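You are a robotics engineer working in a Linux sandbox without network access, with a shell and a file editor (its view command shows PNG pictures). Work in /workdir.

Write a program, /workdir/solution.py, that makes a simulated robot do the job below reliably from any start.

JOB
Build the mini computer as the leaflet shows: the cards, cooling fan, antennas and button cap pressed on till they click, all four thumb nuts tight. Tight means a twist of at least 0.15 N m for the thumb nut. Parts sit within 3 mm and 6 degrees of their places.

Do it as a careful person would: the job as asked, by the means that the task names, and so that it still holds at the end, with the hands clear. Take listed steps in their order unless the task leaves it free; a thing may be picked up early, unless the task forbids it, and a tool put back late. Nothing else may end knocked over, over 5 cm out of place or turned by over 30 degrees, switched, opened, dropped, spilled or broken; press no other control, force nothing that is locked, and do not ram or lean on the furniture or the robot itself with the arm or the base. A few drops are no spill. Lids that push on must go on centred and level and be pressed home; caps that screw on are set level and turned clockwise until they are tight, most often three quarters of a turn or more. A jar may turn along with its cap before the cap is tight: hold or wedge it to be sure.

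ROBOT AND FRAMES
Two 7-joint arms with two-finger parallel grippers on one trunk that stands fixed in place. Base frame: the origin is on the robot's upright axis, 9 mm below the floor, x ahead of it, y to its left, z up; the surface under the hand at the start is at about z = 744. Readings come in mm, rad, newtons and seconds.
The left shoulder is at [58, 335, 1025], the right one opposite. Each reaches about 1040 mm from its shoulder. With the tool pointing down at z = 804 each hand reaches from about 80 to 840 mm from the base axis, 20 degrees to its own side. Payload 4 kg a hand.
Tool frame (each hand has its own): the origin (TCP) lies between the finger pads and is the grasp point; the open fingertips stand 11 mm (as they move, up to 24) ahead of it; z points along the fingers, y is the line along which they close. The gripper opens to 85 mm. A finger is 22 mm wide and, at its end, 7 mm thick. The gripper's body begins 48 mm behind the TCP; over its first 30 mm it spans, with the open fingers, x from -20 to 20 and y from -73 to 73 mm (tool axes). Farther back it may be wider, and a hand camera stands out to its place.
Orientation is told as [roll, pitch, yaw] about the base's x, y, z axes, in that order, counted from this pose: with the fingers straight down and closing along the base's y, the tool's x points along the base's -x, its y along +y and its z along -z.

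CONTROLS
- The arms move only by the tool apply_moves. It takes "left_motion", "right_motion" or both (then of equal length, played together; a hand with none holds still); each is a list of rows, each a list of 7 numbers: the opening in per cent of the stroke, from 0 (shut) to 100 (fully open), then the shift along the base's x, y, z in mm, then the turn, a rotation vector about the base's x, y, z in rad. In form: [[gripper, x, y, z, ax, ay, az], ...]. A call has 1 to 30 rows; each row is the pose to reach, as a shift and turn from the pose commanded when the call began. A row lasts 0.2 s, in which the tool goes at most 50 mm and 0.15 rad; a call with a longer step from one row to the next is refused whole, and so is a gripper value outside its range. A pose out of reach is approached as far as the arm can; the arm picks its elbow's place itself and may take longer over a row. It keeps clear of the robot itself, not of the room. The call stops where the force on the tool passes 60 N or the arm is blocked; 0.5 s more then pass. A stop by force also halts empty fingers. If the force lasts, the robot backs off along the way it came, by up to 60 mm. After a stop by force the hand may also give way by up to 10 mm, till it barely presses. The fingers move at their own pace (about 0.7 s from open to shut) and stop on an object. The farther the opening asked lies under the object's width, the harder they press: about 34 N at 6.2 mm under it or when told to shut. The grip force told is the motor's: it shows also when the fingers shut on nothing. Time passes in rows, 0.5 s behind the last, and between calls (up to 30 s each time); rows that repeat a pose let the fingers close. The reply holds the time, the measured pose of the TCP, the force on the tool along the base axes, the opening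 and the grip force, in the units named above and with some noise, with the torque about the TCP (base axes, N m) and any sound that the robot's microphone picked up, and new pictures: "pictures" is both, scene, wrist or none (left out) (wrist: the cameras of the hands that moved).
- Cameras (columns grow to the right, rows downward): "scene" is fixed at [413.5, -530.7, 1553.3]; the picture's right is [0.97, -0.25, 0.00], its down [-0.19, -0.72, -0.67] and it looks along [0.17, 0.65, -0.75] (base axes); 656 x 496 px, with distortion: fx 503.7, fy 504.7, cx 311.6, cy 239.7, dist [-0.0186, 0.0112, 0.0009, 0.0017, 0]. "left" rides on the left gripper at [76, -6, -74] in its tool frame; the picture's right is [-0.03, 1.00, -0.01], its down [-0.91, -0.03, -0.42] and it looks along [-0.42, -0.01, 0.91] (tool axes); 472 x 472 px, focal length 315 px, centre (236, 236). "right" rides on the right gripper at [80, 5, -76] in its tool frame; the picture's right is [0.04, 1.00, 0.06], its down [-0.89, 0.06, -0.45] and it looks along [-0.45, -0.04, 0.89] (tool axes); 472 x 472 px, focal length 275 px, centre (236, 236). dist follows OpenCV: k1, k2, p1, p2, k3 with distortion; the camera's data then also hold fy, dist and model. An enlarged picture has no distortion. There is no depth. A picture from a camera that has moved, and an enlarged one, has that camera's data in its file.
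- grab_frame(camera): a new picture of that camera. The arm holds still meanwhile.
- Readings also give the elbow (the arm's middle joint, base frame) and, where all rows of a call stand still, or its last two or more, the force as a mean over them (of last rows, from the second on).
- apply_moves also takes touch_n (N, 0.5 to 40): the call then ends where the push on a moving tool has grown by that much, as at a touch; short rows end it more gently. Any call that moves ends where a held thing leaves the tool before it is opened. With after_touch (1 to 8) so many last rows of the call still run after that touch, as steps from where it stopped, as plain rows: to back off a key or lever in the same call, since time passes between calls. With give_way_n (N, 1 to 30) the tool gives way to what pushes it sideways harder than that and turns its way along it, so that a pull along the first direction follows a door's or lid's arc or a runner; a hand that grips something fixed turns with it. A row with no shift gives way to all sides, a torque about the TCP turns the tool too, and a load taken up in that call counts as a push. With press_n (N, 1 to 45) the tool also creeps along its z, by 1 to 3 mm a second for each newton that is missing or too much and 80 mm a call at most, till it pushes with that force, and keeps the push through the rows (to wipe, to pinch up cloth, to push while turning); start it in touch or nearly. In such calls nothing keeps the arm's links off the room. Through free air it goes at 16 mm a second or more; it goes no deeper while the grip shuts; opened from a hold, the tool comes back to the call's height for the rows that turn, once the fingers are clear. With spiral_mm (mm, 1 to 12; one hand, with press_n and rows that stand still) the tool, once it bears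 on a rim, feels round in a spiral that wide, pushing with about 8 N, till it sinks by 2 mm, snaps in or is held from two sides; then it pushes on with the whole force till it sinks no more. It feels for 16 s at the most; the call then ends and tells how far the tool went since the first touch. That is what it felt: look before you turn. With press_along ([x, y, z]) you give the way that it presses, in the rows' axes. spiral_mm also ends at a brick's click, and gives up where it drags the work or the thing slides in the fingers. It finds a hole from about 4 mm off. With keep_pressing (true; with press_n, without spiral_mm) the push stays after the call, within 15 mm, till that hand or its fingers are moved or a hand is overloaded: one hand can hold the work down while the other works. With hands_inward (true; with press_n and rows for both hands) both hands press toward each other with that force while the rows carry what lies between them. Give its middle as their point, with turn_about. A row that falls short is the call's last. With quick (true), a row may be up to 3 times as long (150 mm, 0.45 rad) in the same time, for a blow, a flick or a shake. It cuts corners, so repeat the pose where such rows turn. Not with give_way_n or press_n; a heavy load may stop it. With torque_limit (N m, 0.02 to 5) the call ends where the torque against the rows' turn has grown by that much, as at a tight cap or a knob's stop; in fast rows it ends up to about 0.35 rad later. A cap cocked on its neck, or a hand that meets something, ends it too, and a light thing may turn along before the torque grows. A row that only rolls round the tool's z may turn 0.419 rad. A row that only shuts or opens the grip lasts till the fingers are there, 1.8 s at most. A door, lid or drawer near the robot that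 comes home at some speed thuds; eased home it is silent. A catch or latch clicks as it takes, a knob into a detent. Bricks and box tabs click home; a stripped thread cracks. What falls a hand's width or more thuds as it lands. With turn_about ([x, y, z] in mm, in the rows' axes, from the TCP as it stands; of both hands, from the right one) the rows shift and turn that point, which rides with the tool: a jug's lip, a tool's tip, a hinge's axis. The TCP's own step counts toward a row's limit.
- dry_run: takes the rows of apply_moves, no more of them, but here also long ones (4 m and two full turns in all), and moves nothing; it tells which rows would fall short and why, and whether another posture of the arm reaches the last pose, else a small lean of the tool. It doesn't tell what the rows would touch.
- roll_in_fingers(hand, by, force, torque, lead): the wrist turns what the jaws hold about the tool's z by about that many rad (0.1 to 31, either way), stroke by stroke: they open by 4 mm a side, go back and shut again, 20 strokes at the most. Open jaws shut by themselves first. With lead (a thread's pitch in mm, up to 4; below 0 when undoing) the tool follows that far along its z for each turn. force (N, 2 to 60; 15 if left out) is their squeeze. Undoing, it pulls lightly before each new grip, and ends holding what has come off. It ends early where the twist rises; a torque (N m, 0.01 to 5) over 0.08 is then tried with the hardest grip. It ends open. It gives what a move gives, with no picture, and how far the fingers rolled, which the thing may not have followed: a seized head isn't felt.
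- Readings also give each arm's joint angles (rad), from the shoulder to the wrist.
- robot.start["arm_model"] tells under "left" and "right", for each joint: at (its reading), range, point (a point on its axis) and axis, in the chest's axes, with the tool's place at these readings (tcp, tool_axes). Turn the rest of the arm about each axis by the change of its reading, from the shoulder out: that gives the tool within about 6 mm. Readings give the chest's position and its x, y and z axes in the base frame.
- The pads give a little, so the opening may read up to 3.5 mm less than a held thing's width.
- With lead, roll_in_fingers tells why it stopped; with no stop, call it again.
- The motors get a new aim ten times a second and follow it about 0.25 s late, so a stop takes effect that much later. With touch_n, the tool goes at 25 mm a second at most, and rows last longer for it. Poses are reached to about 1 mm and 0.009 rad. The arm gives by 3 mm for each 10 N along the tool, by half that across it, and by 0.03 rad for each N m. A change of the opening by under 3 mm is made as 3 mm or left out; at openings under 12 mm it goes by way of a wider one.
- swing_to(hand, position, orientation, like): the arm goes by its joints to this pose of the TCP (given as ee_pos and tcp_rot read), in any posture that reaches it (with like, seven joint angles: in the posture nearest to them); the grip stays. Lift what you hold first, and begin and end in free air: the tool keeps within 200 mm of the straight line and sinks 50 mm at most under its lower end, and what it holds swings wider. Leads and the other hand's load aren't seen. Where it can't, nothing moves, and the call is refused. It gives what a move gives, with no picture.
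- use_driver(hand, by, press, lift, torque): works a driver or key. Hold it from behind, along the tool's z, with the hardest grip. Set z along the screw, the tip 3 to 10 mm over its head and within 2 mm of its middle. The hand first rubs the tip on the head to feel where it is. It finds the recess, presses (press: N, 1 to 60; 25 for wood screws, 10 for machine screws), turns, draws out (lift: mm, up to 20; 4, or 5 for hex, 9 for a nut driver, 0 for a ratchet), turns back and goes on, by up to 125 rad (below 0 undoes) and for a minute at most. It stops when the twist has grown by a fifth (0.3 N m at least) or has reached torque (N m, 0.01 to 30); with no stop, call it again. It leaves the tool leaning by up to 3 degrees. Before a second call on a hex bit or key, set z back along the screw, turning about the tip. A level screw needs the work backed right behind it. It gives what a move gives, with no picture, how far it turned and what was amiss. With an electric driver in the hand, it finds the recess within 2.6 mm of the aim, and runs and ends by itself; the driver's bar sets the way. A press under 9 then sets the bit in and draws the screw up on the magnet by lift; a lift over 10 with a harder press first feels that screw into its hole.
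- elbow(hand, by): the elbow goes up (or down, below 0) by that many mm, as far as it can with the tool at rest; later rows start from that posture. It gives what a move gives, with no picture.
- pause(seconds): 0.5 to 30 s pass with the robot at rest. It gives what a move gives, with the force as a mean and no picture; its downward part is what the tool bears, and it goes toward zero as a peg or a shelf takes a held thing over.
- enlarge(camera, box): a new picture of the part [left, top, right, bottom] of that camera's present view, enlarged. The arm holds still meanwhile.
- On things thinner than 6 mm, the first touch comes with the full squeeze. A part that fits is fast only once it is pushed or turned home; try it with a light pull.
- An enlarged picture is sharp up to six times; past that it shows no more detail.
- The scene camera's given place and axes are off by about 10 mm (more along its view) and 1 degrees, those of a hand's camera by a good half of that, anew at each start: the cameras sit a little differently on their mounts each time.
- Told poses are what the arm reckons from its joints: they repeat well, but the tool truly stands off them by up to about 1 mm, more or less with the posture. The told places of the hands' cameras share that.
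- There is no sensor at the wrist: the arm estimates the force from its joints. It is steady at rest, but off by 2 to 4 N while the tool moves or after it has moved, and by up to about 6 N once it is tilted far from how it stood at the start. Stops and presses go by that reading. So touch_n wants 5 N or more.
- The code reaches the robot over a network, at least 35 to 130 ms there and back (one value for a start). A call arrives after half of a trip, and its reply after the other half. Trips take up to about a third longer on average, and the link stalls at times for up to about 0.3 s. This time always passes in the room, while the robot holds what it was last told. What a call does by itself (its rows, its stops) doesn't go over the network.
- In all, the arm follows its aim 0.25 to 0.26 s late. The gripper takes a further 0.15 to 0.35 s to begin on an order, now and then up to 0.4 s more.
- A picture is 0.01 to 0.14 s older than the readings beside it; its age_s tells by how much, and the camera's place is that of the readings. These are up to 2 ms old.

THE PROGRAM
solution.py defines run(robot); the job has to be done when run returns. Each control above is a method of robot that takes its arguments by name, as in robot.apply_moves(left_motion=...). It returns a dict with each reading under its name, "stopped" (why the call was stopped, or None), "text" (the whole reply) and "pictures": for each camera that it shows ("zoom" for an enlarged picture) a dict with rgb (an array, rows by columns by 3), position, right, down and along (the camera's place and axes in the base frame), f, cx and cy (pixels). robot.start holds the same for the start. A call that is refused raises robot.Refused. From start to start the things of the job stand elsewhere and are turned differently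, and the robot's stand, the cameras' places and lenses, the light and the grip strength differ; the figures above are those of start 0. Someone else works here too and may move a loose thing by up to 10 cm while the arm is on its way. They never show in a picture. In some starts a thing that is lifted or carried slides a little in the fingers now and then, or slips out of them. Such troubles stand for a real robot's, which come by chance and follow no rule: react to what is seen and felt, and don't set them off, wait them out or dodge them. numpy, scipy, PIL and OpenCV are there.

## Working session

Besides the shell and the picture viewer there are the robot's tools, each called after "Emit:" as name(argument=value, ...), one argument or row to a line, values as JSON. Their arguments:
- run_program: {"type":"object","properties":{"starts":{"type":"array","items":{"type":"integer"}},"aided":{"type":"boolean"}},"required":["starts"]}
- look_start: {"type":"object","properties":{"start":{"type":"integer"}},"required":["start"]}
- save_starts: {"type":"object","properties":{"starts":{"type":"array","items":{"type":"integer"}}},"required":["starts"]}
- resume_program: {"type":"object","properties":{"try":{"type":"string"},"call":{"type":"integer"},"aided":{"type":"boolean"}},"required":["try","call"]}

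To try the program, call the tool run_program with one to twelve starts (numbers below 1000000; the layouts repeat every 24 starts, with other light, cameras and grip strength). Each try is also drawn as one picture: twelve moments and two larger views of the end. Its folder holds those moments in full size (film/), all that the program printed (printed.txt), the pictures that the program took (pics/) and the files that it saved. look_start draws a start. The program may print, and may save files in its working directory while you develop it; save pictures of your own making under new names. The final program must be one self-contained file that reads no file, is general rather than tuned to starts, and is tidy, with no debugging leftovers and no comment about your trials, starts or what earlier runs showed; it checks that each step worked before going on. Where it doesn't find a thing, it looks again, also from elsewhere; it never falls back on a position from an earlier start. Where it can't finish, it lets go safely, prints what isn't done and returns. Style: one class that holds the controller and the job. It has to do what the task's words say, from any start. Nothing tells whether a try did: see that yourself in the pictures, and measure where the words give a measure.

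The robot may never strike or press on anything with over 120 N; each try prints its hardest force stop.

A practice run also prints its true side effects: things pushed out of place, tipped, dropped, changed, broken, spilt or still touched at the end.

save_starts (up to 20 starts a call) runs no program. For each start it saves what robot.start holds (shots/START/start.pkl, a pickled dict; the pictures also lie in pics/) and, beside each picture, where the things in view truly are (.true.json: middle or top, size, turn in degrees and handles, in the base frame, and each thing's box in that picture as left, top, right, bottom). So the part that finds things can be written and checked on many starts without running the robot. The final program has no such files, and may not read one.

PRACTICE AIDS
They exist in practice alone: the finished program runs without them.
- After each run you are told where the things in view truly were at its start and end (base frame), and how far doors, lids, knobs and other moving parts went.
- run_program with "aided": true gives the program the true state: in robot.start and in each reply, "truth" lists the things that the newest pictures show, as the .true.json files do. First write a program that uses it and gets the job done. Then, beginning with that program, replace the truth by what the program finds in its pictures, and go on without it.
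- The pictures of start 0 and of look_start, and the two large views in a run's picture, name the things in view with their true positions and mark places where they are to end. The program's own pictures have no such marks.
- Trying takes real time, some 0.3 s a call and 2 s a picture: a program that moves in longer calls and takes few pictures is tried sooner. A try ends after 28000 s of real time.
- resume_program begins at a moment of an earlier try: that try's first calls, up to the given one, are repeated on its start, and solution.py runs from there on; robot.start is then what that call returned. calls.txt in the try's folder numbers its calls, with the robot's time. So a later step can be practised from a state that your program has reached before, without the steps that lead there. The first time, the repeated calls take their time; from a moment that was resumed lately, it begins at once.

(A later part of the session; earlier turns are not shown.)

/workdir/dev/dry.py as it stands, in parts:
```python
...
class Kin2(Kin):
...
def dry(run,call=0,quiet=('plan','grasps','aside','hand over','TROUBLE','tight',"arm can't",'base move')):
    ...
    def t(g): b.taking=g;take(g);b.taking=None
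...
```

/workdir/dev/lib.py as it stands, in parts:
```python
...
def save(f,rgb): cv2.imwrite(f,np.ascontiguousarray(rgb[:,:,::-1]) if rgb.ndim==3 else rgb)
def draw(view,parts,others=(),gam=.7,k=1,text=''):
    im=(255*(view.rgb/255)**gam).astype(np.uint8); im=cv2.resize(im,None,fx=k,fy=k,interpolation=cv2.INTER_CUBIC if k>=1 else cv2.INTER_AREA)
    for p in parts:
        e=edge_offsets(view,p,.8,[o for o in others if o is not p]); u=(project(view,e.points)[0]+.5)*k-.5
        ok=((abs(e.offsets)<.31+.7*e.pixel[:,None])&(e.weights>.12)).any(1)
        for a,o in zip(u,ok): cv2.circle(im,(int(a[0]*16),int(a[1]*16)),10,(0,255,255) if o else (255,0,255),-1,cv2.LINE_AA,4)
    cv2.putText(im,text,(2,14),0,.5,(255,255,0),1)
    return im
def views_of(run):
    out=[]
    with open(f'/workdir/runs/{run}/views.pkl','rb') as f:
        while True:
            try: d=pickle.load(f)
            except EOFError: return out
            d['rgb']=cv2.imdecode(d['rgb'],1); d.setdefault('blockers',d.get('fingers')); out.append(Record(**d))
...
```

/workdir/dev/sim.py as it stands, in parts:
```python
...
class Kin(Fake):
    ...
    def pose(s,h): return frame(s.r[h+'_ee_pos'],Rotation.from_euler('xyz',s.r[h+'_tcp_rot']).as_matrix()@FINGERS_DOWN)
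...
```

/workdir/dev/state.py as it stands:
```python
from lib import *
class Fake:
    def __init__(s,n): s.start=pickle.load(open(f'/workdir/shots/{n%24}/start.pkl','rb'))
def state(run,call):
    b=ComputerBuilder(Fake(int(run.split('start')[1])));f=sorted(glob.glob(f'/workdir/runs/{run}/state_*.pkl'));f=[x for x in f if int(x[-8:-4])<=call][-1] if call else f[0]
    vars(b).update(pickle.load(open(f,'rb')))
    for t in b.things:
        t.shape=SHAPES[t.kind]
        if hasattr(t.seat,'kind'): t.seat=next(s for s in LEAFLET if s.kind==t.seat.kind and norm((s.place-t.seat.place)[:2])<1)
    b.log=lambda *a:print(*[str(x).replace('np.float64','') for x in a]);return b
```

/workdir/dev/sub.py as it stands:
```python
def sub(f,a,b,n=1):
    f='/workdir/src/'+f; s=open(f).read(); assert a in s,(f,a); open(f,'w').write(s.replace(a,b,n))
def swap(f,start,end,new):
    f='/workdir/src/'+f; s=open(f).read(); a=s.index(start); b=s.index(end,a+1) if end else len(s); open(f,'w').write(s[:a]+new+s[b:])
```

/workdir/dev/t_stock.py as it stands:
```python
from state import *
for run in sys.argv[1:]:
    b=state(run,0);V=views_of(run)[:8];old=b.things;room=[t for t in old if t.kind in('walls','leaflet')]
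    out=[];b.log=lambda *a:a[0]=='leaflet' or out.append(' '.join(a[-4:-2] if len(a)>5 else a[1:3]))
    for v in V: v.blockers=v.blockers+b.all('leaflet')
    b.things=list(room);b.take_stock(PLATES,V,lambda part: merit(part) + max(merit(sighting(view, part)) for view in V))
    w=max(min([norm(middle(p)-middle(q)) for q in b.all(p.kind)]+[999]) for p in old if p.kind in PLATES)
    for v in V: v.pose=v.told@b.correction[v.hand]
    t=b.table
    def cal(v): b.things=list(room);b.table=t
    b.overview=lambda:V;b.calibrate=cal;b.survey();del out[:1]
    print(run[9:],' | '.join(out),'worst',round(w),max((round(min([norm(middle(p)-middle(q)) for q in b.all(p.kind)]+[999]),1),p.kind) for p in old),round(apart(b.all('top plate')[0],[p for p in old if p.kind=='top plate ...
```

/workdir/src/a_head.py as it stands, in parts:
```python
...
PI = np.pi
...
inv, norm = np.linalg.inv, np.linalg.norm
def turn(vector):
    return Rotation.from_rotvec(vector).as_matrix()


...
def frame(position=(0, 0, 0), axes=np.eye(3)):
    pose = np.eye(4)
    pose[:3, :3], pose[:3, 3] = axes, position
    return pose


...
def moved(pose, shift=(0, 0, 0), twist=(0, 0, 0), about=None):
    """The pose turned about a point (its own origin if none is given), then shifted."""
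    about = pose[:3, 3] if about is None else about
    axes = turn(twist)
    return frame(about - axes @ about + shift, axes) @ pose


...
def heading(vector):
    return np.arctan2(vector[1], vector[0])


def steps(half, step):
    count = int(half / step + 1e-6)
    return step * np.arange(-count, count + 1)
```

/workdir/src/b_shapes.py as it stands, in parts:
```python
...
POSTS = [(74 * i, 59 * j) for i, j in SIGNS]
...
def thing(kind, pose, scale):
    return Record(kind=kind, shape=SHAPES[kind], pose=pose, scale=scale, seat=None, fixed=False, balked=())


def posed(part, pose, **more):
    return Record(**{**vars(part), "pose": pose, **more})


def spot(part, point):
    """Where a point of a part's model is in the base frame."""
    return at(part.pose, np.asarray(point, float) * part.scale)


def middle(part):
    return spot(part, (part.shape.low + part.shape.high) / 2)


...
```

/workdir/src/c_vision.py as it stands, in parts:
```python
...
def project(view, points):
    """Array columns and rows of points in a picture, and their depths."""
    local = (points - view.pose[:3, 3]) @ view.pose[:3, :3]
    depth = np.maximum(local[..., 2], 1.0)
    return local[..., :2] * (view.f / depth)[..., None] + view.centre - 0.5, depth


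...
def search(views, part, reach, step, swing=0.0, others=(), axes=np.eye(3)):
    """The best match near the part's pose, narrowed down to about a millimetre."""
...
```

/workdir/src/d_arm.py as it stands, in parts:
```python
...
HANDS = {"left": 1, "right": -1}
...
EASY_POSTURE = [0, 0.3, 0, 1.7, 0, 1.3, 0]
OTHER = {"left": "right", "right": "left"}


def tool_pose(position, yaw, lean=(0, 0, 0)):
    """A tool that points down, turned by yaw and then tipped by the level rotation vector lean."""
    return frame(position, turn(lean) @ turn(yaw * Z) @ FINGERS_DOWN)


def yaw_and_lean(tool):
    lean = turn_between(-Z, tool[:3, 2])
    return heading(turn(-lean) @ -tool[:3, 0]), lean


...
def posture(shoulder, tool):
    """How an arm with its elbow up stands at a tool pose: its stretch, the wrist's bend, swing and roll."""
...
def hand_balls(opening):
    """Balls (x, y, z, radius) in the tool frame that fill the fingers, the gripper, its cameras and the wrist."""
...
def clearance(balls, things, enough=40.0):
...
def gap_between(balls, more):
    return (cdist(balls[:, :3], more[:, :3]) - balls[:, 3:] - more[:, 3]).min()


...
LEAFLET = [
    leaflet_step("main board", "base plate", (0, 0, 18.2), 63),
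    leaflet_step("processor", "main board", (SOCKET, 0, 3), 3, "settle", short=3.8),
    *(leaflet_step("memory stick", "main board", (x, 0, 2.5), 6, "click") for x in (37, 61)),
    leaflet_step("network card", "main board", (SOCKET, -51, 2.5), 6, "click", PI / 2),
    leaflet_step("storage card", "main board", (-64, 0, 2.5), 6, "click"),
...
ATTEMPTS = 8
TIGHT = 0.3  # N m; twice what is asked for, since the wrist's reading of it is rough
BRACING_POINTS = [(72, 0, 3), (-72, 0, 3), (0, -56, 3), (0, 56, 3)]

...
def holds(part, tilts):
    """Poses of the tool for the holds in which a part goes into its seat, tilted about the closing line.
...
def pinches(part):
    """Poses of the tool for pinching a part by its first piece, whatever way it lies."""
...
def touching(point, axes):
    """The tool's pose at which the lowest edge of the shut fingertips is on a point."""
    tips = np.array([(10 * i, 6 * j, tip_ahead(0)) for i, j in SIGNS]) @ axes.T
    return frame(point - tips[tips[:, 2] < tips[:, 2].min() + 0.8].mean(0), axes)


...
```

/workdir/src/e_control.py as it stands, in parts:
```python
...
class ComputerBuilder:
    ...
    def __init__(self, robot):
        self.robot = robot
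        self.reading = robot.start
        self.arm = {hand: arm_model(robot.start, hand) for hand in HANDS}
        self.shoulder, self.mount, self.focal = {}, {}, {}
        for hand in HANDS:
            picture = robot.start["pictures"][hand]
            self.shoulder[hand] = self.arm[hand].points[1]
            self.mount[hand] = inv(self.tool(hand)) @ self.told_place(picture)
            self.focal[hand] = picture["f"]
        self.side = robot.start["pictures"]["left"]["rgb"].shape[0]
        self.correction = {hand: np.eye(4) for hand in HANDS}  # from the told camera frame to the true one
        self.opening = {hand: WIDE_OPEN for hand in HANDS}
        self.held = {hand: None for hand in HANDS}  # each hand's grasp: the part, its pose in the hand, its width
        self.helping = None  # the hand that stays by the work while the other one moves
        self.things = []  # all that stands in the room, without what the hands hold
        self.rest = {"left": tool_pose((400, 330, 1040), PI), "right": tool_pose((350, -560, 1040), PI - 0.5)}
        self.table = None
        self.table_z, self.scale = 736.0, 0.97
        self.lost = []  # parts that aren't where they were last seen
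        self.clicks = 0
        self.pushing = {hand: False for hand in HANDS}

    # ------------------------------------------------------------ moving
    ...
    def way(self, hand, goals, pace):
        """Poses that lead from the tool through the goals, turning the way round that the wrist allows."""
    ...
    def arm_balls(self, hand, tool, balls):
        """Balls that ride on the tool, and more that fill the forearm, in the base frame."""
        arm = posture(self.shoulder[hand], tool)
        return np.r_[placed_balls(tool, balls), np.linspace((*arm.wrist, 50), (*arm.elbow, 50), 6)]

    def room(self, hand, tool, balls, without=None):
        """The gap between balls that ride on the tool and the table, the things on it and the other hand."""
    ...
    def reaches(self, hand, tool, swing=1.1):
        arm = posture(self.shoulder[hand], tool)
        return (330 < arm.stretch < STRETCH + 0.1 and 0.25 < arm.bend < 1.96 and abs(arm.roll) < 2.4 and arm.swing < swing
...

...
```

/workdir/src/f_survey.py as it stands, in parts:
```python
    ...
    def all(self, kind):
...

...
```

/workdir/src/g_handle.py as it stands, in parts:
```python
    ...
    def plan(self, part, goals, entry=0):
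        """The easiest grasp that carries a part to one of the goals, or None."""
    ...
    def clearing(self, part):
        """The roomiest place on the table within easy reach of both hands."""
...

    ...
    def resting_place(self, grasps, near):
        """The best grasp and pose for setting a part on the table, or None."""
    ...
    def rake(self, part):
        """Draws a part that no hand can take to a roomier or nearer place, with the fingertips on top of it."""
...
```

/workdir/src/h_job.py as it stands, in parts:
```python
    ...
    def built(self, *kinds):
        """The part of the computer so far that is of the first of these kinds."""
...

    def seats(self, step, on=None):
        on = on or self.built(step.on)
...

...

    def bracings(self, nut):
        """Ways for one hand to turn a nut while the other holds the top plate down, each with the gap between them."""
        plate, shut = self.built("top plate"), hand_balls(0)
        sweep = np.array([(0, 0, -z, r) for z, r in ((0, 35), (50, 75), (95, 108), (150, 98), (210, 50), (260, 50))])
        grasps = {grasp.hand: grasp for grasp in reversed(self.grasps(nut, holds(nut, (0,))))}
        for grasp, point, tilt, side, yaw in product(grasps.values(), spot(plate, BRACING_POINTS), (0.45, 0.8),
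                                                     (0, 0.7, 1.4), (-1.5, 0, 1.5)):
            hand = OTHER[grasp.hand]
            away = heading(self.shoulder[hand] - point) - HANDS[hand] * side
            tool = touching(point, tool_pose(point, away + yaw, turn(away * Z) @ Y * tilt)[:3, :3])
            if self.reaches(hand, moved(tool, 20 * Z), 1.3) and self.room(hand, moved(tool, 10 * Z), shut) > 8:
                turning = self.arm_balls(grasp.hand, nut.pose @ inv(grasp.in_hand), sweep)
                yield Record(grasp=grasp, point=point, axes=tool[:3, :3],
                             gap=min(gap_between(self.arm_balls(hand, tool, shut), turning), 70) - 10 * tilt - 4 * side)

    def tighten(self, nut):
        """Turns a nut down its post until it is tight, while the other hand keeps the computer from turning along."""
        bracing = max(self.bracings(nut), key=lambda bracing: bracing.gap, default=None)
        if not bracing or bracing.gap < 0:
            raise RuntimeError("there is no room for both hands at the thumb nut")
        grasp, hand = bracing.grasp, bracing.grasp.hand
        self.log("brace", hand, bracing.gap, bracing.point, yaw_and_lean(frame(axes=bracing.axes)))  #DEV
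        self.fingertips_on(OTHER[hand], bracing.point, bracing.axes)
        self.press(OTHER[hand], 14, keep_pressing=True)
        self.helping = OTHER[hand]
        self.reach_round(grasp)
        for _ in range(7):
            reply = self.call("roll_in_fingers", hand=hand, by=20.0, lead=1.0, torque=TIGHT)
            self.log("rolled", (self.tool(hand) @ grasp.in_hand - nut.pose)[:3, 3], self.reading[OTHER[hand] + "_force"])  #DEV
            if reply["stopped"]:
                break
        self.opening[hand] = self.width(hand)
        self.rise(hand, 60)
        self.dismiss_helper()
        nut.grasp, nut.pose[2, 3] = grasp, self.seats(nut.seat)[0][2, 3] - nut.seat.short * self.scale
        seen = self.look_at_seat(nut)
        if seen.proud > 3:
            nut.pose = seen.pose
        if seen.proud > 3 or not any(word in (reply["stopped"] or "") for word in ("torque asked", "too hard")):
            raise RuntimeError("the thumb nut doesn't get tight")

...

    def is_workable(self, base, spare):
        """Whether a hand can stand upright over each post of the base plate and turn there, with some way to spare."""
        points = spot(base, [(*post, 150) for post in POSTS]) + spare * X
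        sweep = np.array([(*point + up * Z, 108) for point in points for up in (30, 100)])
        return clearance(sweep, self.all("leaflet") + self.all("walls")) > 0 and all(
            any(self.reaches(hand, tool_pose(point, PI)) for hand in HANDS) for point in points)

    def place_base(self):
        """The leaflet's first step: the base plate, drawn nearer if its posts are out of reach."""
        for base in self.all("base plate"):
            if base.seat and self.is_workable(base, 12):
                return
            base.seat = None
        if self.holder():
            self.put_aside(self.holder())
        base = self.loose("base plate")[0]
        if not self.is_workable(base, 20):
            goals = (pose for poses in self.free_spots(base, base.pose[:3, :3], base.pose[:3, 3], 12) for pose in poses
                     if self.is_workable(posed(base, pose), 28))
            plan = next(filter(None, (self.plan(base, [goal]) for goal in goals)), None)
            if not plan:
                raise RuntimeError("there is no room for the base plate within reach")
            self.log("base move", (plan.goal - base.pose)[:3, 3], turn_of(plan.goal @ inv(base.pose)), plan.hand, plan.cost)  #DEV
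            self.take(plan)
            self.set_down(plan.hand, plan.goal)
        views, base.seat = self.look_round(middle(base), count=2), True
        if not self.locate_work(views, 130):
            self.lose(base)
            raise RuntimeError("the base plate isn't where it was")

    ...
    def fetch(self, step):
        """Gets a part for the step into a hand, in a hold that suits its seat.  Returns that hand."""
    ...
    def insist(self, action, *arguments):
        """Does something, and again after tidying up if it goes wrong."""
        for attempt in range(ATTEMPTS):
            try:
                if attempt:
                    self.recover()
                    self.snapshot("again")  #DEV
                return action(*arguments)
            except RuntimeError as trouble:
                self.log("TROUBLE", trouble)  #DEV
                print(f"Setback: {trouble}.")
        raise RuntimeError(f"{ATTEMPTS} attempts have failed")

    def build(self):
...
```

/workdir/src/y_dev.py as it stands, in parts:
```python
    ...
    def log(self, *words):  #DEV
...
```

```bash
cd /workdir/dev && cat sub.py && cat > e.py <<'E'
from sub import *
swap('h_job','    def bracings(self, nut):','        self.log("brace"','''    def bracings(self, base, point):
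        """Ways for one hand to turn a nut at that point while the other holds the top plate down, well clear of it."""
        shut = hand_balls(0)
        for hand, helper in OTHER.items():
            upright = tool_pose(point, heading(self.shoulder[hand] - point))
            turning = self.arm_balls(hand, upright, TURNING_HAND)
            places = spot(base, BRACING_POINTS) if self.reaches(hand, moved(upright, 50 * Z)) else ()
            for place, tilt, side, yaw in product(places, (0.8, 0.62, 0.45), (0, 0.7, -0.7, 1.4), (0, 1.5, -1.5)):
                away = heading(self.shoulder[helper] - place) - HANDS[helper] * side
                tool = touching(place, tool_pose(place, away + yaw, turn(away * Z) @ Y * tilt)[:3, :3])
                if self.reaches(helper, moved(tool, 20 * Z), 1.3) and self.room(helper, moved(tool, 10 * Z), shut) > 8:
                    cost = 10 * tilt + 4 * abs(side) - min(gap_between(self.arm_balls(helper, tool, shut), turning), 50)
                    if cost < 0:
                        yield Record(hand=hand, point=place, axes=tool[:3, :3], cost=cost)

    def tighten(self, nut):
        """Turns a nut down its post until it is tight, while the other hand keeps the computer from turning along."""
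        grasps = {grasp.hand: grasp for grasp in reversed(self.grasps(nut, holds(nut, (0,))))}
        ways = sorted((way for way in self.bracings(self.built("base plate"), middle(nut)) if way.hand in grasps), key=cost_of)
        if not ways:
            raise RuntimeError("there is no room for both hands at the thumb nut")
        bracing = ways[2 * self.attempt % len(ways)]
        grasp, hand = grasps[bracing.hand], bracing.hand
''')
sub('h_job','self.log("brace", hand, bracing.gap,','self.log("brace", hand, -bracing.cost,')
swap('h_job','    def is_workable','    def place_base','''    def is_workable(self, base, spare):
        """Whether the hands can tighten a nut on each post of the base plate, with some way to spare."""
        points = spot(base, [(*post, 85) for post in POSTS])
        sweep = np.array([(*point + up * Z, 108) for point in points for up in (95, 165)])
        return (clearance(sweep, self.all("leaflet") + self.all("walls")) > spare
                and all(any(self.reaches(hand, tool_pose(point + (spare, 0, 63), PI)) for hand in HANDS) for point in points)
                and all(any(way.cost < -spare / 2 for way in self.bracings(base, point)) for point in points))

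''')
sub('h_job','''        for attempt in range(ATTEMPTS):
            try:
                if attempt:''','''        for self.attempt in range(ATTEMPTS):
            try:
                if self.attempt:''')
sub('e_control','''        self.clicks = 0
''','''        self.clicks = 0
        self.attempt = 0  # how often the present step has gone wrong
''')
sub('d_arm','''BRACING_POINTS = [(72, 0, 3), (-72, 0, 3), (0, -56, 3), (0, 56, 3)]''','''BRACING_POINTS = [(0, -56, 69), (0, 56, 69), *product((-75, 75), (-28, 0, 28), [69])]  # on the top plate, from the base plate''')
sub('d_arm','''OTHER = {"left": "right", "right": "left"}
''','''OTHER = {"left": "right", "right": "left"}
TURNING_HAND = np.array([(0, 0, -z, r) for z, r in ((0, 35), (50, 75), (95, 108), (150, 98), (210, 50), (260, 50))])
''')
E
python3 e.py; sed -i 's/    vars(b).update(pickle.load(open(f,.rb.)))/&/' state.py
cat > t.py <<'E'
from dry import *
from multiprocessing import Pool
b=dry('025_start0',0,());b.done=0;b.last=99
base=b.all('base plate')[0];b.things=[]
def work(a):
    x,y=a
    return sum(b.is_workable(posed(base,frame((x,y,b.table_z),turn(t*Z))),20) for t in np.arange(9)*PI/9)
X_=range(680,339,-40);Y_=range(360,-361,-40)
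print(np.array(Y_));print(np.c_[X_,np.reshape(Pool(2).map(work,product(X_,Y_)),(len(X_),-1))])
E
time python3 t.py 2>&1 | tail -30 | cut -c1-200
```

```text
def sub(f,a,b,n=1):
    f='/workdir/src/'+f; s=open(f).read(); assert a in s,(f,a); open(f,'w').write(s.replace(a,b,n))
def swap(f,start,end,new):
    f='/workdir/src/'+f; s=open(f).read(); a=s.index(start); b=s.index(end,a+1) if end else len(s); open(f,'w').write(s[:a]+new+s[b:])
[ 360  320  280  240  200  160  120   80   40    0  -40  -80 -120 -160 -200 -240 -280 -320 -360]
[[680   0   0   0   0   0   0   0   0   0   0   0   0   0   0   0   0   1   0   0]
 [640   9   9   9   9   6   3   0   0   0   0   0   0   2   3   9   9   9   9   9]
 [600   9   9   9   9   9   9   9   7   5   3   4   9   9   9   9   9   9   9   9]
 [560   9   9   9   9   9   9   9   9   9   9   9   9   9   9   9   9   9   9   9]
 [520   9   9   9   9   9   9   9   9   9   9   9   9   9   9   9   9   9   9   9]
 [480   9   9   9   9   9   9   9   9   9   9   9   9   9   9   9   9   9   9   9]
 [440   9   9   9   9   9   9   9   9   9   9   9   9   9   9   9   9   9   9   9]
 [400   5   7   9   9   9   9   9   9   9   9   9   9   9   9   9   9   9   6   3]
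 [360   3   5   6   8   9   9   9   9   9   9   9   9   9   9   9   7   5   4   3]]Traceback (most recent call last):
  File "/workdir/dev/e.py", line 2, in <module>
    swap('h_job','    def bracings(self, nut):','        self.log("brace"','''    def bracings(self, base, point):
    ~~~~^^^^^^^^^^^^^^^^^^^^^^^^^^^^^^^^^^^^^^^^^^^^^^^^^^^^^^^^^^^^^^^^^^^^^^^^^^^^^^^^^^^^^^^^^^^^^^^^^^^^^^^^^^
            """Ways for one hand to turn a nut at that point while the other holds the top plate down, well clear of it."""
            ^^^^^^^^^^^^^^^^^^^^^^^^^^^^^^^^^^^^^^^^^^^^^^^^^^^^^^^^^^^^^^^^^^^^^^^^^^^^^^^^^^^^^^^^^^^^^^^^^^^^^^^^^^^^^^^
    ...<20 lines>...
            grasp, hand = grasps[bracing.hand], bracing.hand
            ^^^^^^^^^^^^^^^^^^^^^^^^^^^^^^^^^^^^^^^^^^^^^^^^
    ''')
    ^^^^
  File "/workdir/dev/sub.py", line 4, in swap
    f='/workdir/src/'+f; s=open(f).read(); a=s.index(start); b=s.index(end,a+1) if end else len(s); open(f,'w').write(s[:a]+new+s[b:])
                           ~~~~^^^
FileNotFoundError: [Errno 2] No such file or directory: '/workdir/src/h_job'

real	0m0.902s
user	0m1.185s
sys	0m0.069s
```

```bash
cd /workdir/dev && cat > sub.py <<'E'
def _p(f): return '/workdir/src/'+f+('' if f.endswith('.py') else '.py')
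def sub(f,a,b,n=1):
    f=_p(f); s=open(f).read(); assert a in s,(f,a); open(f,'w').write(s.replace(a,b,n))
def swap(f,start,end,new):
    f=_p(f); s=open(f).read(); a=s.index(start); b=s.index(end,a+1) if end else len(s); open(f,'w').write(s[:a]+new+s[b:])
E
python3 e.py; time python3 t.py 2>&1 | tail -30 | cut -c1-200
```

```text
[ 360  320  280  240  200  160  120   80   40    0  -40  -80 -120 -160 -200 -240 -280 -320 -360]
[[680   0   0   0   0   0   0   0   0   0   0   0   0   0   0   0   0   0   0   0]
 [640   1   2   2   2   6   3   0   0   0   0   0   0   2   4   8   2   2   2   1]
 [600   2   3   2   7   9   9   9   7   5   3   4   9   9   9   9   7   2   3   2]
 [560   2   2   7   9   9   9   9   9   9   9   9   9   9   9   9   9   6   2   2]
 [520   2   6   8   9   9   9   9   9   9   9   9   9   9   9   9   9   8   6   2]
 [480   0   8   9   9   9   9   9   9   9   9   9   9   9   9   9   9   9   7   0]
 [440   3   8   9   9   9   9   9   9   9   9   9   9   9   9   9   9   9   5   2]
 [400   0   4   4   6   6   9   9   9   9   9   9   9   9   9   6   6   4   4   0]
 [360   1   2   2   3   3   4   7   9   9   9   9   9   6   4   3   2   1   2   1]]
real	0m55.762s
user	1m44.701s
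sys	0m0.064s
```

```bash
cd /workdir/dev && sed -i "s/    b.log=lambda \*a:print(\*\[str(x)/    b.attempt=0;b.log=lambda *a:print(*[str(x)/" state.py && cat > t.py <<'E'
from dry import *
b=dry('025_start1',221,('grasps','aside','hand over','TROUBLE','tight',"arm can't",'base move','rake','plan'));b.done=0;b.last=99
step=[s for s in LEAFLET if s.kind=='heat sink'][0]
p=b.all('heat sink')[0];print(p.pose[:3,3],heading(p.pose[:3,0]),[(t.kind,middle(t).round()) for t in b.things if norm(middle(t)-middle(p))<260])
for i in range(3):
    t0=time.time()
    if b.plan(p,b.seats(step),step.entry): print('direct');break
    G=b.grasps(p,[*holds(p,steps(1.2,.15)),*pinches(p)]);print(len(G))
    if G and b.resting_place(G,b.clearing(p)): print('regrasp');break
    b.rake(p);print(p.pose[:3,3],time.time()-t0)
b.fetch(step)
E
time python3 t.py 2>&1 | tail -30 | cut -c1-400; (timeout 500 python3 dry.py 025_start3 025_start0 025_start4 > /tmp/d1.txt 2>&1 &  timeout 500 python3 dry.py 025_start13 025_start14 025_start15 > /tmp/d2.txt 2>&1; wait); tail -n 30 /tmp/d1.txt /tmp/d2.txt | cut -c1-200
```

```text
[1015.555   65.947  729.763] 0.3048275165020291 [('heat sink', array([1016.,   66.,  742.]))]
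0
   rake left [1015.55   65.95  751.25] [-101.83    1.09    3.18] 2.87 [-0.26 -0.93  0.  ]
[913.724  67.039 729.763] 0.472170352935791
41
regrasp
   grasps 41
   plan left 2 2.15 [913.72  67.04 729.76] -2.84 [ 0.23 -0.72  0.  ] 47.09
==> /tmp/d1.txt <==
   base move [-40.  40.   0.] [-0.    0.   -0.26] left 0.06
   grasps 10
   aside [400.    40.   725.31] [0. 0. 1.] -2.36 [0. 0. 0.]
   tight way -inf
   tight way -inf
   TROUBLE there is no clear way for the hand
Setback: there is no clear way for the hand.
The computer is built.
025_start3 21.272068738937378
The computer is built.
025_start0 17.67679238319397
The computer is built.
025_start4 18.864577293395996

==> /tmp/d2.txt <==
    self.insist(self.carry_out, step)
    ~~~~~~~~~~~^^^^^^^^^^^^^^^^^^^^^^
  File "/tmp/all_8552.py", line 1886, in insist
    return action(*arguments)
  File "/tmp/all_8552.py", line 1854, in carry_out
    self.insert(self.fetch(step), step)
                ~~~~~~~~~~^^^^^^
  File "/tmp/all_8552.py", line 1839, in fetch
    grasp = self.choose(step)
  File "/tmp/all_8552.py", line 1818, in choose
    parts = self.loose(step.kind)
  File "/tmp/all_8552.py", line 1295, in loose
    self.hunt(part.kind, views, thing("surroundings", frame(point), 1.0))
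    ~~~~~~~~~^^^^^^^^^^^^^^^^^^^^^^^^^^^^^^^^^^^^^^^^^^^^^^^^^^^^^^^^^^^^
  File "/tmp/all_8552.py", line 1279, in hunt
    for guess in self.find_fallen(kind, views, places, reach, steps(PI, PI if kind == "processor" else PI / 2)):
                 ~~~~~~~~~~~~~~~~^^^^^^^^^^^^^^^^^^^^^^^^^^^^^^^^^^^^^^^^^^^^^^^^^^^^^^^^^^^^^^^^^^^^^^^^^^^^^^
  File "/tmp/all_8552.py", line 1212, in find_fallen
    for peak in matches([view], part, reach, step, swing, count=3) if peak.score > 0.15]
                ~~~~~~~^^^^^^^^^^^^^^^^^^^^^^^^^^^^^^^^^^^^^^^^^^^
  File "/tmp/all_8552.py", line 412, in matches
    scores = np.array([likeness(views, posed(part, pose), shifts, step, others) for pose in poses])
                       ~~~~~~~~^^^^^^^^^^^^^^^^^^^^^^^^^^^^^^^^^^^^^^^^^^^^^^^^
  File "/tmp/all_8552.py", line 393, in likeness
    points, field = edge.points[some], slopes(view, paint, shrink)
                                       ~~~~~~^^^^^^^^^^^^^^^^^^^^^
  File "/tmp/all_8552.py", line 368, in slopes
    if (paint, shrink) not in view.cache:
                              ^^^^^^^^^^
AttributeError: 'types.SimpleNamespace' object has no attribute 'cache'
real	0m2.476s
user	0m2.437s
sys	0m0.030s
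```

```bash
cd /workdir/dev && head -8 /tmp/d2.txt | cut -c1-200; cat > t.py <<'E'
from dry import *
import traceback
b=dry('025_start3',0,('TROUBLE','brace'));b.done=0;b.last=99
g=b.glide
def gl(h,goal):
    try: g(h,goal)
    except RuntimeError: print([f.name for f in traceback.extract_stack()][-4:],h,goal[:3,3],yaw_and_lean(goal),vars(posture(b.shoulder[h],goal)));raise
b.glide=gl
b.build()
E
python3 t.py 2>&1 | tail | cut -c1-600; python3 t_stock.py 025_start15 025_start3 2>&1 | cut -c1-250 | tail -30
```

```text
   grasps 9
   aside [400.   20.  728.3] [0. 0. 1.] -0.52 [ 0.3   0.52 -0.  ]
The computer is built.
025_start13 17.18891739845276
   base move [-0. -0.  0.] [-0.    0.    0.52] left 0.05
   grasps 10
   aside [400.     0.   729.44] [0. 0. 1.] -2.36 [0. 0. 0.]
   grasps 12
   brace left 39.2 [649.22  48.28 790.24] (np.float64(-1.8682527344570619), array([ 0.765, -0.234,  0.   ]))
   brace left 9.06 [670.03 190.37 790.24] (np.float64(-1.633953613124417), array([ 0.006, -0.8  ,  0.   ]))
['reach_round', 'close_ups', 'travel', 'gl'] left [646.729  -2.721 883.306] (np.float64(2.8115827987536233), array([0., 0., 0.])) {'wrist': array([ 646.729,   -2.721, 1192.806]), 'elbow': array([ 376.616,  152.921, 1233.573]), 'stretch': np.float64(697.604078265146), 'azimuth': np.float64(-0.5227417342217779), 'bend': np.float64(1.4407629407773868), 'swing': np.float64(2.019313528119064e-06), 'roll': np.float64(-0.19273187938527495)}
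   TROUBLE there is no clear way for the hand
Setback: there is no clear way for the hand.
   brace left 4.7 [597.31 140.67 790.24] (np.float64(-3.120732949608903), array([ 0.017, -0.8  ,  0.   ]))
   brace right 36.4 [694.96 181.83 790.24] (np.float64(3.004400326428722), array([-0.798,  0.053,  0.   ]))
   brace left 30.8 [624.29  56.82 790.24] (np.float64(2.944960657936962), array([ 0.772, -0.211,  0.   ]))
The computer is built.
15 main 0.53 base 0.07 | tray 0.57 tray 0.56 | heat 0.43 heat 0.32 | cool 0.67 cool 0.09 | memo 0.17 memo 0.12 | netw 0.43 netw 0.04 | stor 0.22 | proc 0.16 proc 0.07 | spac 0.69 ante 0.38 | thum 0.64 thum 0.19 | butt 0.64 butt 0.05 worst 6 (np.float
3 base 0.42 base 0.07 | tray 0.22 tray 0.21 | heat 0.45 heat 0.10 | cool 0.14 cool 0.08 | memo 0.20 memo 0.04 | netw 0.25 netw 0.05 | stor 0.09 stor 0.01 | proc 0.10 proc 0.06 | spac 0.32 ante 0.30 | thum 0.46 thum 0.38 | butt 0.25 butt 0.06 worst 14
```

```bash
cd /workdir/dev && cat > e.py <<'E'
from sub import *
sub('h_job','way.cost < -spare / 2','way.cost < -0.85 * spare')
E
python3 e.py; cat t_stock.py | cut -c1-250; python3 t.py 2>&1 | tail | cut -c1-200;
```

```text
from state import *
for run in sys.argv[1:]:
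    b=state(run,0);V=views_of(run)[:8];old=b.things;room=[t for t in old if t.kind in('walls','leaflet')]
    out=[];b.log=lambda *a:a[0]=='leaflet' or out.append(' '.join(a[-4:-2] if len(a)>5 else a[1:3]))
    for v in V: v.blockers=v.blockers+b.all('leaflet')
    b.things=list(room);b.take_stock(PLATES,V,lambda part: merit(part) + max(merit(sighting(view, part)) for view in V))
    w=max(min([norm(middle(p)-middle(q)) for q in b.all(p.kind)]+[999]) for p in old if p.kind in PLATES)
    for v in V: v.pose=v.told@b.correction[v.hand]
    t=b.table
    def cal(v): b.things=list(room);b.table=t
    b.overview=lambda:V;b.calibrate=cal;b.survey();del out[:1]
    print(run[9:],' | '.join(out),'worst',round(w),max((round(min([norm(middle(p)-middle(q)) for q in b.all(p.kind)]+[999]),1),p.kind) for p in old),round(apart(b.all('top plate')[0],[p for p in old if p.kind=='top plate'][0])))
   brace left 36.4 [629.22   8.28 790.24] (np.float64(-1.2023650268116342), array([ 0.746,  0.288, -0.   ]))
   brace right 36.4 [625.11 158.9  790.24] (np.float64(1.4389794076085527), array([-0.793,  0.105,  0.   ]))
   brace right 36.4 [674.96 141.83 790.24] (np.float64(1.436739799955125), array([-0.793,  0.107,  0.   ]))
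   brace left 24.87 [579.36  25.36 790.24] (np.float64(2.9443094760091575), array([ 0.598, -0.164,  0.   ]))
The computer is built.
```

```bash
cd /workdir && cat src/c_vision.py
```

```text
# ---------------------------------------------------------------- fitting models to pictures

def project(view, points):
    """Array columns and rows of points in a picture, and their depths."""
    local = (points - view.pose[:3, 3]) @ view.pose[:3, :3]
    depth = np.maximum(local[..., 2], 1.0)
    return local[..., :2] * (view.f / depth)[..., None] + view.centre - 0.5, depth


def in_picture(view, pixels, margin=3):
    return ((pixels > margin) & (pixels < np.array(view.rgb.shape[1::-1]) - 1 - margin)).all(-1)


def crossings(part, points, eye):
    """For each point and each piece of the part: does the piece lie between the point and the eye?"""
    back = inv(part.pose)
    local = at(back, points) / part.scale
    ray = (at(back, eye) / part.scale - local + 1e-9)[:, None]
    start, half = local[:, None] - part.shape.centres, part.shape.halves
    a, b = (-half - start) / ray, (half - start) / ray
    enter, leave = np.maximum(np.minimum(a, b).max(2), 0), np.minimum(np.maximum(a, b).min(2), 1)
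    nearest = np.clip(-dot(start[..., :2], ray[..., :2]) / dot(ray[..., :2], ray[..., :2]), enter, leave)
    beside = norm(start[..., :2] + nearest[..., None] * ray[..., :2], axis=2) > half[:, 0]
    return (enter < leave) & ~(beside & part.shape.rounds)


def hidden(view, points, others):
    eye = view.pose[:3, 3]
    covered = np.zeros(len(points), bool)
    rays = unit(points - eye)
    for other in others:
        near = norm(np.cross(rays, middle(other) - eye), axis=1) < radius(other)
        if near.any():
            covered[near] |= crossings(other, points[near], eye).any(1)
    return covered


def outline(view, part, others=(), margin=3):
    """The part's edges that the picture should show: places, directions, outward normals, paints."""
    edges, axes, eye = part.shape.edges, part.pose[:3, :3].T, view.pose[:3, 3]
    points = spot(part, edges[:, :3])
    along, a, b, sort = edges[:, 3:6] @ axes, edges[:, 6:9] @ axes, edges[:, 9:12] @ axes, edges[:, 12]
    sight = unit(eye - points)
    out = unit(np.cross(along, sight))
    out[dot(out, np.where(sort[:, None] == MARKING, b, a + b)) < 0] *= -1
    points = points + out * edges[:, 13:14] * part.scale
    seen = np.select([sort == CORNER, sort == MARKING], [dot(a, sight) * dot(b, sight) < 0, dot(a, sight) > 0.25], True)
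    seen &= (abs(dot(along, sight)) < 0.97) & in_picture(view, project(view, points)[0], margin)
    index = np.flatnonzero(seen)
    beside = points[index] + 0.3 * (out[index] + sight[index])
    own = crossings(part, beside, eye) & (np.arange(len(part.shape.centres)) != edges[index, 15:16])
    index = index[~own.any(1) & ~hidden(view, beside + sight[index], others)]
    return Record(points=points[index], along=along[index], out=out[index], paint=edges[index, 14].astype(int),
                  pixel=project(view, points[index])[1] / view.f)


def blocked(view):
    """A coarse mask of where the fingers, and what they hold, are in the way."""
    if "mask" not in view.cache:
        rows, columns = np.mgrid[2:view.rgb.shape[0]:4, 2:view.rgb.shape[1]:4]
        rays = np.c_[(np.c_[columns.ravel(), rows.ravel()] - view.centre) / view.f, np.ones(rows.size)]
        view.cache["mask"] = hidden(view, at(view.pose, 500 * rays), view.blockers).reshape(rows.shape)
    return view.cache["mask"]


def slopes(view, paint, shrink):
    """Directions in which a paint fades, in the picture shrunk by a factor; weak ones are shorter than 1."""
    if (paint, shrink) not in view.cache:
        rows, columns = (side // shrink for side in view.rgb.shape[:2])
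        small, mask = (cv2.resize(image.astype(np.float32), (columns, rows), interpolation=cv2.INTER_AREA)
                       for image in (view.rgb[:rows * shrink, :columns * shrink], blocked(view)))
        level = np.log(cv2.GaussianBlur(small, (0, 0), 0.8) + 10) @ MIXES[paint]
        slope = 1e-6 - np.dstack([cv2.Sobel(level, -1, 1, 0), cv2.Sobel(level, -1, 0, 1)]) / 8
        slope *= (mask < 0.3)[..., None] / (norm(slope, axis=2, keepdims=True) + 0.04)
        view.cache[paint, shrink] = np.pad(slope, ((1, 1), (1, 1), (0, 0)))
    return view.cache[paint, shrink]


def likeness(views, part, shifts, step, others=()):
    """How well the part's outline matches the pictures at each of the shifts, from 0 to 1."""
    total, count, most = np.zeros(len(shifts)), np.zeros(len(shifts)), 16
    for view in views:
        pixel, depth = project(view, middle(part))
        slack = abs(shifts).max() + radius(part)
        if depth < 40 or not in_picture(view, pixel, -slack * view.f / depth):
            continue
        edge = outline(view, part, others, margin=-np.inf)
        shrink = int(np.clip(round(step * view.f / depth), 1, 24))
        keep = np.arange(0, len(edge.points), 1 + len(edge.points) // 160)
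        most = max(most, len(keep))
        for paint in np.unique(edge.paint[keep]):
            some = keep[edge.paint[keep] == paint]
            points, field = edge.points[some], slopes(view, paint, shrink)
            normals = unit((edge.out[some] @ view.pose[:3, :3])[:, :2]).astype(np.float32)
            local = ((points - view.pose[:3, 3]) @ view.pose[:3, :3]).astype(np.float32).T[:, :, None] \
                + (shifts @ view.pose[:3, :3]).astype(np.float32).T[:, None]
            zoom = float(view.f / shrink) / np.maximum(local[2], 1)
            column, row = (np.clip(local[k] * zoom + float(view.centre[k] / shrink + 1), 0, field.shape[1 - k] - 1)
                           .astype(np.int32) for k in (0, 1))
            slope = field.reshape(-1, 2).take(row * field.shape[1] + column, axis=0)
            match = slope[..., 0] * normals[:, :1] + slope[..., 1] * normals[:, 1:]
            total += (match ** 2 if paint == STEEL else np.maximum(match, 0) ** 2).sum(0)
            count += (match != 0).sum(0)
    return total / np.maximum(count, 0.7 * most)


def matches(views, part, reach, step, swing=0.0, others=(), axes=np.eye(3), count=1):
    """The best separate matches among shifts along the first two axes and turns about the third."""
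    shifts = np.array(list(product(steps(reach, step), repeat=2))) @ axes[:2]
    poses = [moved(part.pose, twist=angle * axes[2], about=middle(part))
             for angle in steps(swing, 1.5 * step / radius(part))]
    scores = np.array([likeness(views, posed(part, pose), shifts, step, others) for pose in poses])
    found = []
    for _ in range(count):
        angle, shift = np.unravel_index(scores.argmax(), scores.shape)
        found.append(posed(part, moved(poses[angle], shifts[shift]), score=scores.max()))
        scores[:, norm(shifts - shifts[shift], axis=1) < 5 * step] = 0
    return found


def search(views, part, reach, step, swing=0.0, others=(), axes=np.eye(3)):
    """The best match near the part's pose, narrowed down to about a millimetre."""
    while True:
        part = matches(views, part, reach, step, swing, others, axes)[0]
        if step < 1.6:
            return part
        reach, step, swing = 1.3 * step, step / 2.5, min(swing, 2 * step / radius(part))


def edge_offsets(view, part, reach, others):
    """Adds to the outline where the picture has edges near it (mm outward) and how much each looks the part."""
    edge = outline(view, part, [*view.blockers, *others], margin=6)
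    if not len(edge.points):
        edge.offsets = edge.weights = np.zeros((0, 4))
        return edge
    pitch = np.maximum(0.8 * edge.pixel, reach / 16)[:, None]
    across = (pitch * np.arange(-19, 20))[:, :, None, None] * edge.out[:, None, None]
    along = (pitch * np.arange(-2, 3) * 1.2)[:, None, :, None] * edge.along[:, None, None]
    pixels = project(view, edge.points[:, None, None] + across + along)[0].reshape(len(pitch), -1, 2)
    colours = cv2.remap(view.rgb, pixels.astype(np.float32), None, cv2.INTER_LINEAR, borderMode=cv2.BORDER_REPLICATE)
    colours = colours.reshape(len(pitch), 39, 5, 3).mean(2)
    slope = norm(colours[:, 2:] - colours[:, :-2], axis=2)
    before, here, after = slope[:, :-2], slope[:, 1:-1], slope[:, 2:]
    logs = np.log(colours + 10)
    fall = logs[:, :-4] - logs[:, 4:]
    contrast = np.where(edge.paint[:, None] == STEEL, abs(fall).mean(2), dot(fall, MIXES[edge.paint][:, None]))
    offsets = pitch * (np.arange(-17, 18) + 0.5 * (after - before) / np.maximum(2 * here - before - after, 1e-6))
    peak = (here >= before) & (here > after) & (here > 3) & (abs(offsets) < np.maximum(reach, 3 * pitch))
    weights = peak * np.clip((contrast - 0.04) / (abs(contrast) + 0.15), 0, 1)
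    best = np.argsort(-weights, axis=1)[:, :4]
    edge.weights = np.take_along_axis(weights, best, 1)
    edge.offsets = np.where(edge.weights > 0, np.take_along_axis(offsets, best, 1), 1e3)
    return edge


def joined(edges):
    return Record(**{key: np.concatenate([vars(edge)[key] for edge in edges]) for key in vars(edges[0])})


def solve(edge, jacobian, reach, freedom, so_far):
    """The change of parameters that lays the outline on the picture's edges; freedom is their prior spread."""
    noise = 0.08 + 0.35 * edge.pixel
    prior = 1 / np.maximum(freedom, 1e-7) ** 2
    change = np.zeros(len(freedom))
    for width in reach * 0.6 * 0.72 ** np.arange(9):
        misses = edge.offsets - (jacobian @ change)[:, None]
        belief = edge.weights * np.exp(-0.5 * (misses / np.maximum(width, 1.5 * noise)[:, None]) ** 2)
        belief /= belief.sum(1, keepdims=True) + 0.1
        trust = 0.15 / noise ** 2
        normal = (jacobian.T * (trust * belief.sum(1))) @ jacobian + np.diag(prior)
        pull = jacobian.T @ (trust * dot(belief, misses)) - prior * (so_far + change)
        change += np.linalg.solve(normal, pull)
    misses = edge.offsets - (jacobian @ change)[:, None]
    edge.found = ((abs(misses) < 0.15 + 2 * noise[:, None]) & (edge.weights > 0.12)).any(1)
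    edge.miss = np.take_along_axis(misses, abs(misses).argmin(1)[:, None], 1)[:, 0]  #DEV
    edge.normal = normal  #DEV
    return change


def fit(views, part, freedom, reach=3.0, others=(), axes=np.eye(3)):
    """Refines a part's pose.  freedom: how far it may shift along and turn about the axes.

    The result's quality is the share of its outline that the pictures confirm."""
    freedom, so_far = np.asarray(freedom, float), np.zeros(6)
    for width in (reach, max(reach / 2.5, 1.0), 0.8):
        edge = joined([edge_offsets(view, part, width, others) for view in views])
        lever = np.cross(edge.points - middle(part), edge.out)
        change = solve(edge, np.c_[edge.out @ axes.T, lever @ axes.T], width, freedom, so_far)
        so_far += change
        part = posed(part, moved(part.pose, change[:3] @ axes, change[3:] @ axes, middle(part)))
    part.quality = edge.found.sum() / max(len(edge.found), 14)
    part.edge = edge  #DEV
    return part


def at_best_depth(views, part, depths, others=()):
    """The part, shifted toward the first picture's camera by the distance at which all pictures agree best."""
    shifts = np.outer(depths, unit(views[0].pose[:3, 3] - middle(part)))
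    scores = likeness(views, part, shifts, depths[1] - depths[0], others)
    return posed(part, moved(part.pose, shifts[scores.argmax()]), score=scores.max())


def merit(part):
    return part.score * part.quality


def measure(views, part, others):
    """A part's pose from close pictures taken from two sides.  It is held to stand level unless it plainly doesn't."""
    swing = 0.08 * (part.kind in FOLDS or slant(part) > 0.3)
    starts = [search(views, part, 6, 1.5, swing, others),
              at_best_depth(views, search(views[:1], part, 9, 1.5, swing, others), steps(12, 1.0), others)]
    free = fit(views, max(starts, key=lambda start: start.score), (3, 3, 3, .06, .06, swing), 2.5, others)
    level = posed(free, moved(free.pose, twist=turn_between(free.pose[:3, 2], Z), about=middle(free)))
    level = fit(views, level, (3, 3, 3, 0, 0, swing), 1.5, others)
    measure.info = (slant(free) * 57.3, free.quality, level.quality)  #DEV
    return level if slant(free) < 0.2 and level.quality > free.quality - 0.08 else free


def sighting(view, part):
    """A plate as one picture shows it, whatever the error of the camera's mount."""
    if not in_picture(view, project(view, middle(part))[0], 20):
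        return posed(part, part.pose, score=0.0, quality=0.0)
    sight = view.pose[:3, 3] - middle(part)
    starts = [matches([view], posed(part, moved(part.pose, share * sight)), 30, 5, 0.1)[0] for share in steps(0.12, 0.04)]
    start = at_best_depth([view], search([view], max(starts, key=lambda start: start.score), 5, 2.5, 0.04), steps(12, 2))
    return fit([view], start, (8, 8, 30, .02, .02, .05), 5)


def fit_freely(views, part, step, tilt, others=()):
    """Fits a part that may lie at any slant up to tilt, starting from a pose that is right to about a step."""
    slants = [moved(part.pose, twist=(a, b, 0), about=middle(part)) for a, b in product(steps(tilt, 0.25), repeat=2)]
    part = max((matches(views, posed(part, pose), step, step / 2, step / radius(part), others)[0] for pose in slants),
               key=lambda found: found.score * (1 - 0.1 * norm(turn_of(found.pose @ inv(part.pose)))))
    for reach in (step, step / 2):
        part = fit(views, part, (3, 3, 4, .15, .15, .1), reach, others)
    part.score = likeness(views, part, np.zeros((1, 3)), 1.0, others)[0] * plainness(views, part, others)
    return part


def plainness(views, part, others):
    """1 if at least half of a part's outline is in plain view, and less if the other things hide more of it."""
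    shown, whole = (sum(len(outline(view, part, hiding).points) for view in views) for hiding in (others, ()))
    return min(1, 2 * shown / (whole + 1))


def doubt(view, part, others, points):
    """How uncertain, in mm, a fit to this picture would leave the level position of points on the part."""
    edge = outline(view, part, [*view.blockers, *others], margin=8)
    rows = np.c_[edge.out[:, :2], np.cross(edge.points - middle(part), edge.out)[:, 2]] / edge.pixel[:, None]
    covariance = inv(rows.T @ rows + np.diag([0.01, 0.01, 100]))
    levers = [np.c_[np.eye(2), np.cross(Z, point - middle(part))[:2]] for point in points]
    return max(np.trace(lever @ covariance @ lever.T) for lever in levers) ** 0.5


def adjust(views, parts, corrections):
    """Finds the errors of the cameras' mounts, the level that the parts lie on, their poses and their common scale.

    Returns how many sightings agree with the result, for the camera that has fewer of them."""
    sightings = []
    for view, (number, part) in product(views, enumerate(parts)):
        seen = sighting(view, part)
        if seen.quality > 0.55:
            edge = edge_offsets(view, seen, 0.8, ())
            edge.offsets += dot(edge.points - view.pose[:3, 3], edge.out)[:, None]
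            sightings.append((view, number, edge, at(inv(seen.pose), edge.points) / seen.scale,
                              edge.out @ view.pose[:3, :3]))
    if not sightings:
        return 0
    freedom = np.array([6, 6, 8, .012, .012, .012] * 2 + [20, 0.05] + [30, 30, 0.1] * len(parts))
    for reach in (40, 15, 5, 3):
        edges, rows = [], []
        for view, number, edge, model, sides in sightings:
            camera, part = view.told @ corrections[view.hand], parts[number]
            local, out = at(inv(camera), spot(part, model)), sides @ camera[:3, :3].T
            lever = spot(part, model) - part.pose[:3, 3]
            edges.append(Record(offsets=edge.offsets - dot(local, sides)[:, None], weights=edge.weights,
                                pixel=edge.pixel + 0.6))
            rows.append(np.zeros((len(model), len(freedom))))
            first = 6 * list(corrections).index(view.hand)
            rows[-1][:, first:first + 6] = -np.c_[sides, np.cross(local, sides)]
            rows[-1][:, 12:14] = np.c_[out[:, 2], dot(lever, out)]
            rows[-1][:, 14 + 3 * number:17 + 3 * number] = np.c_[out[:, :2], np.cross(lever, out)[:, 2]]
        so_far = np.zeros(len(freedom))
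        so_far[:12] = np.ravel([(c[:3, 3], turn_of(c)) for c in corrections.values()])
        edge = joined(edges)
        change = solve(edge, np.concatenate(rows), reach, freedom, so_far)
        for hand, error in zip(corrections, change[:12].reshape(2, 6)):
            corrections[hand] = corrections[hand] @ frame(error[:3], turn(error[3:]))
        for part, (x, y, yaw) in zip(parts, change[14:].reshape(-1, 3)):
            part.pose, part.scale = moved(part.pose, (x, y, change[12]), yaw * Z), part.scale * (1 + change[13])
    for view in views:
        view.pose = view.told @ corrections[view.hand]
    adjust.info = (len(sightings), round(float(np.median(abs(edge.miss))), 2), round(float(edge.found.mean()), 2))  #DEV
    shares = [found.mean() for found in np.split(edge.found, np.cumsum([len(row) for row in rows[:-1]]))]
    return min(sum(share > 0.7 for share, (view, *_) in zip(shares, sightings) if view.hand == hand) for hand in corrections)
```

```bash
cd /workdir/dev && cat > t.py <<'E'
from state import *
run='025_start15';V=views_of(run)
print([l.strip()[:260] for l in open(f'/workdir/runs/{run}/log.txt') if re.search(r' v4[3-9]\]',l) and 'apply' not in l])
vs=V[44:47];T=[t for v in vs for t in v.truth or [] if t['name']=='memory stick'];print(T[:2])
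t=min(T,key=lambda t:norm(np.array(t['centre'][:2])-(771,-351)))
th=[thing(*t) for t in vs[-1].things]
ims=[]
for v in vs:
    u=project(v,np.array(t['centre']))[0].astype(int);im=draw(v,[x for x in th if x.kind=='leaflet'],k=3);u=np.clip(u*3,200,472*3-200);ims.append(im[u[1]-200:u[1]+200,u[0]-200:u[0]+200])
save('/workdir/view/a.png',np.hstack(ims))
print([(x.kind,x.pose[:3,3].round(),x.scale) for x in th if x.kind in('leaflet','tray','heat sink')])
E
python3 t.py
```

```text
['[118 v43] hold memory stick [-0.57  0.   -0.19] 0.0 0.94 [-10.97  -2.39  -0.05] -4.43 0.75 w 4.8', '[118 v43] lookout 0.12 [0. 0. 0.]', '[119 v43] DROP memory stick [ 668.1 -324.7  932.5]', '[121 v43] TROUBLE dropped', '[121 v43] ===== again', '[128 v46] memory stick [([557.0, -214.0, 758.0], 91, (0.22), (0.53)), ([557.0, -214.0, 758.0], 91, (0.21), (0.53)), ([794.0, -448.0, 754.0], 11, (0.15), (0.39)), ([594.0, -208.0, 767.0], 67, (0.12), (0.33))]', '[134 v49] memory stick [([573.0, -180.0, 776.0], 31, (0.14), (0.29)), ([573.0, -184.0, 780.0], 103, (0.09), (0.26)), ([572.0, -184.0, 777.0], 106, (0.09), (0.25)), ([568.0, -192.0, 772.0], 53, (0.1), (0.21))]']
[{'name': 'memory stick', 'centre': [691.0, -306.0, 765.0], 'size': [5.0, 66.0, 30.0], 'yaw': -104.0, 'tilt': 0, 'foot_top_z': [750.0, 780.0]}, {'name': 'memory stick', 'centre': [771.0, -351.0, 757.0], 'size': [5.0, 66.0, 30.0], 'yaw': -96.0, 'tilt': 180, 'foot_top_z': [742.0, 772.0]}]
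[('leaflet', array([ 826., -266.,  747.]), np.float64(1.03)), ('tray', array([ 643., -400.,  742.]), np.float64(0.9756273889266166)), ('heat sink', array([ 951., -523.,  742.]), np.float64(0.9756273889266166))]
```

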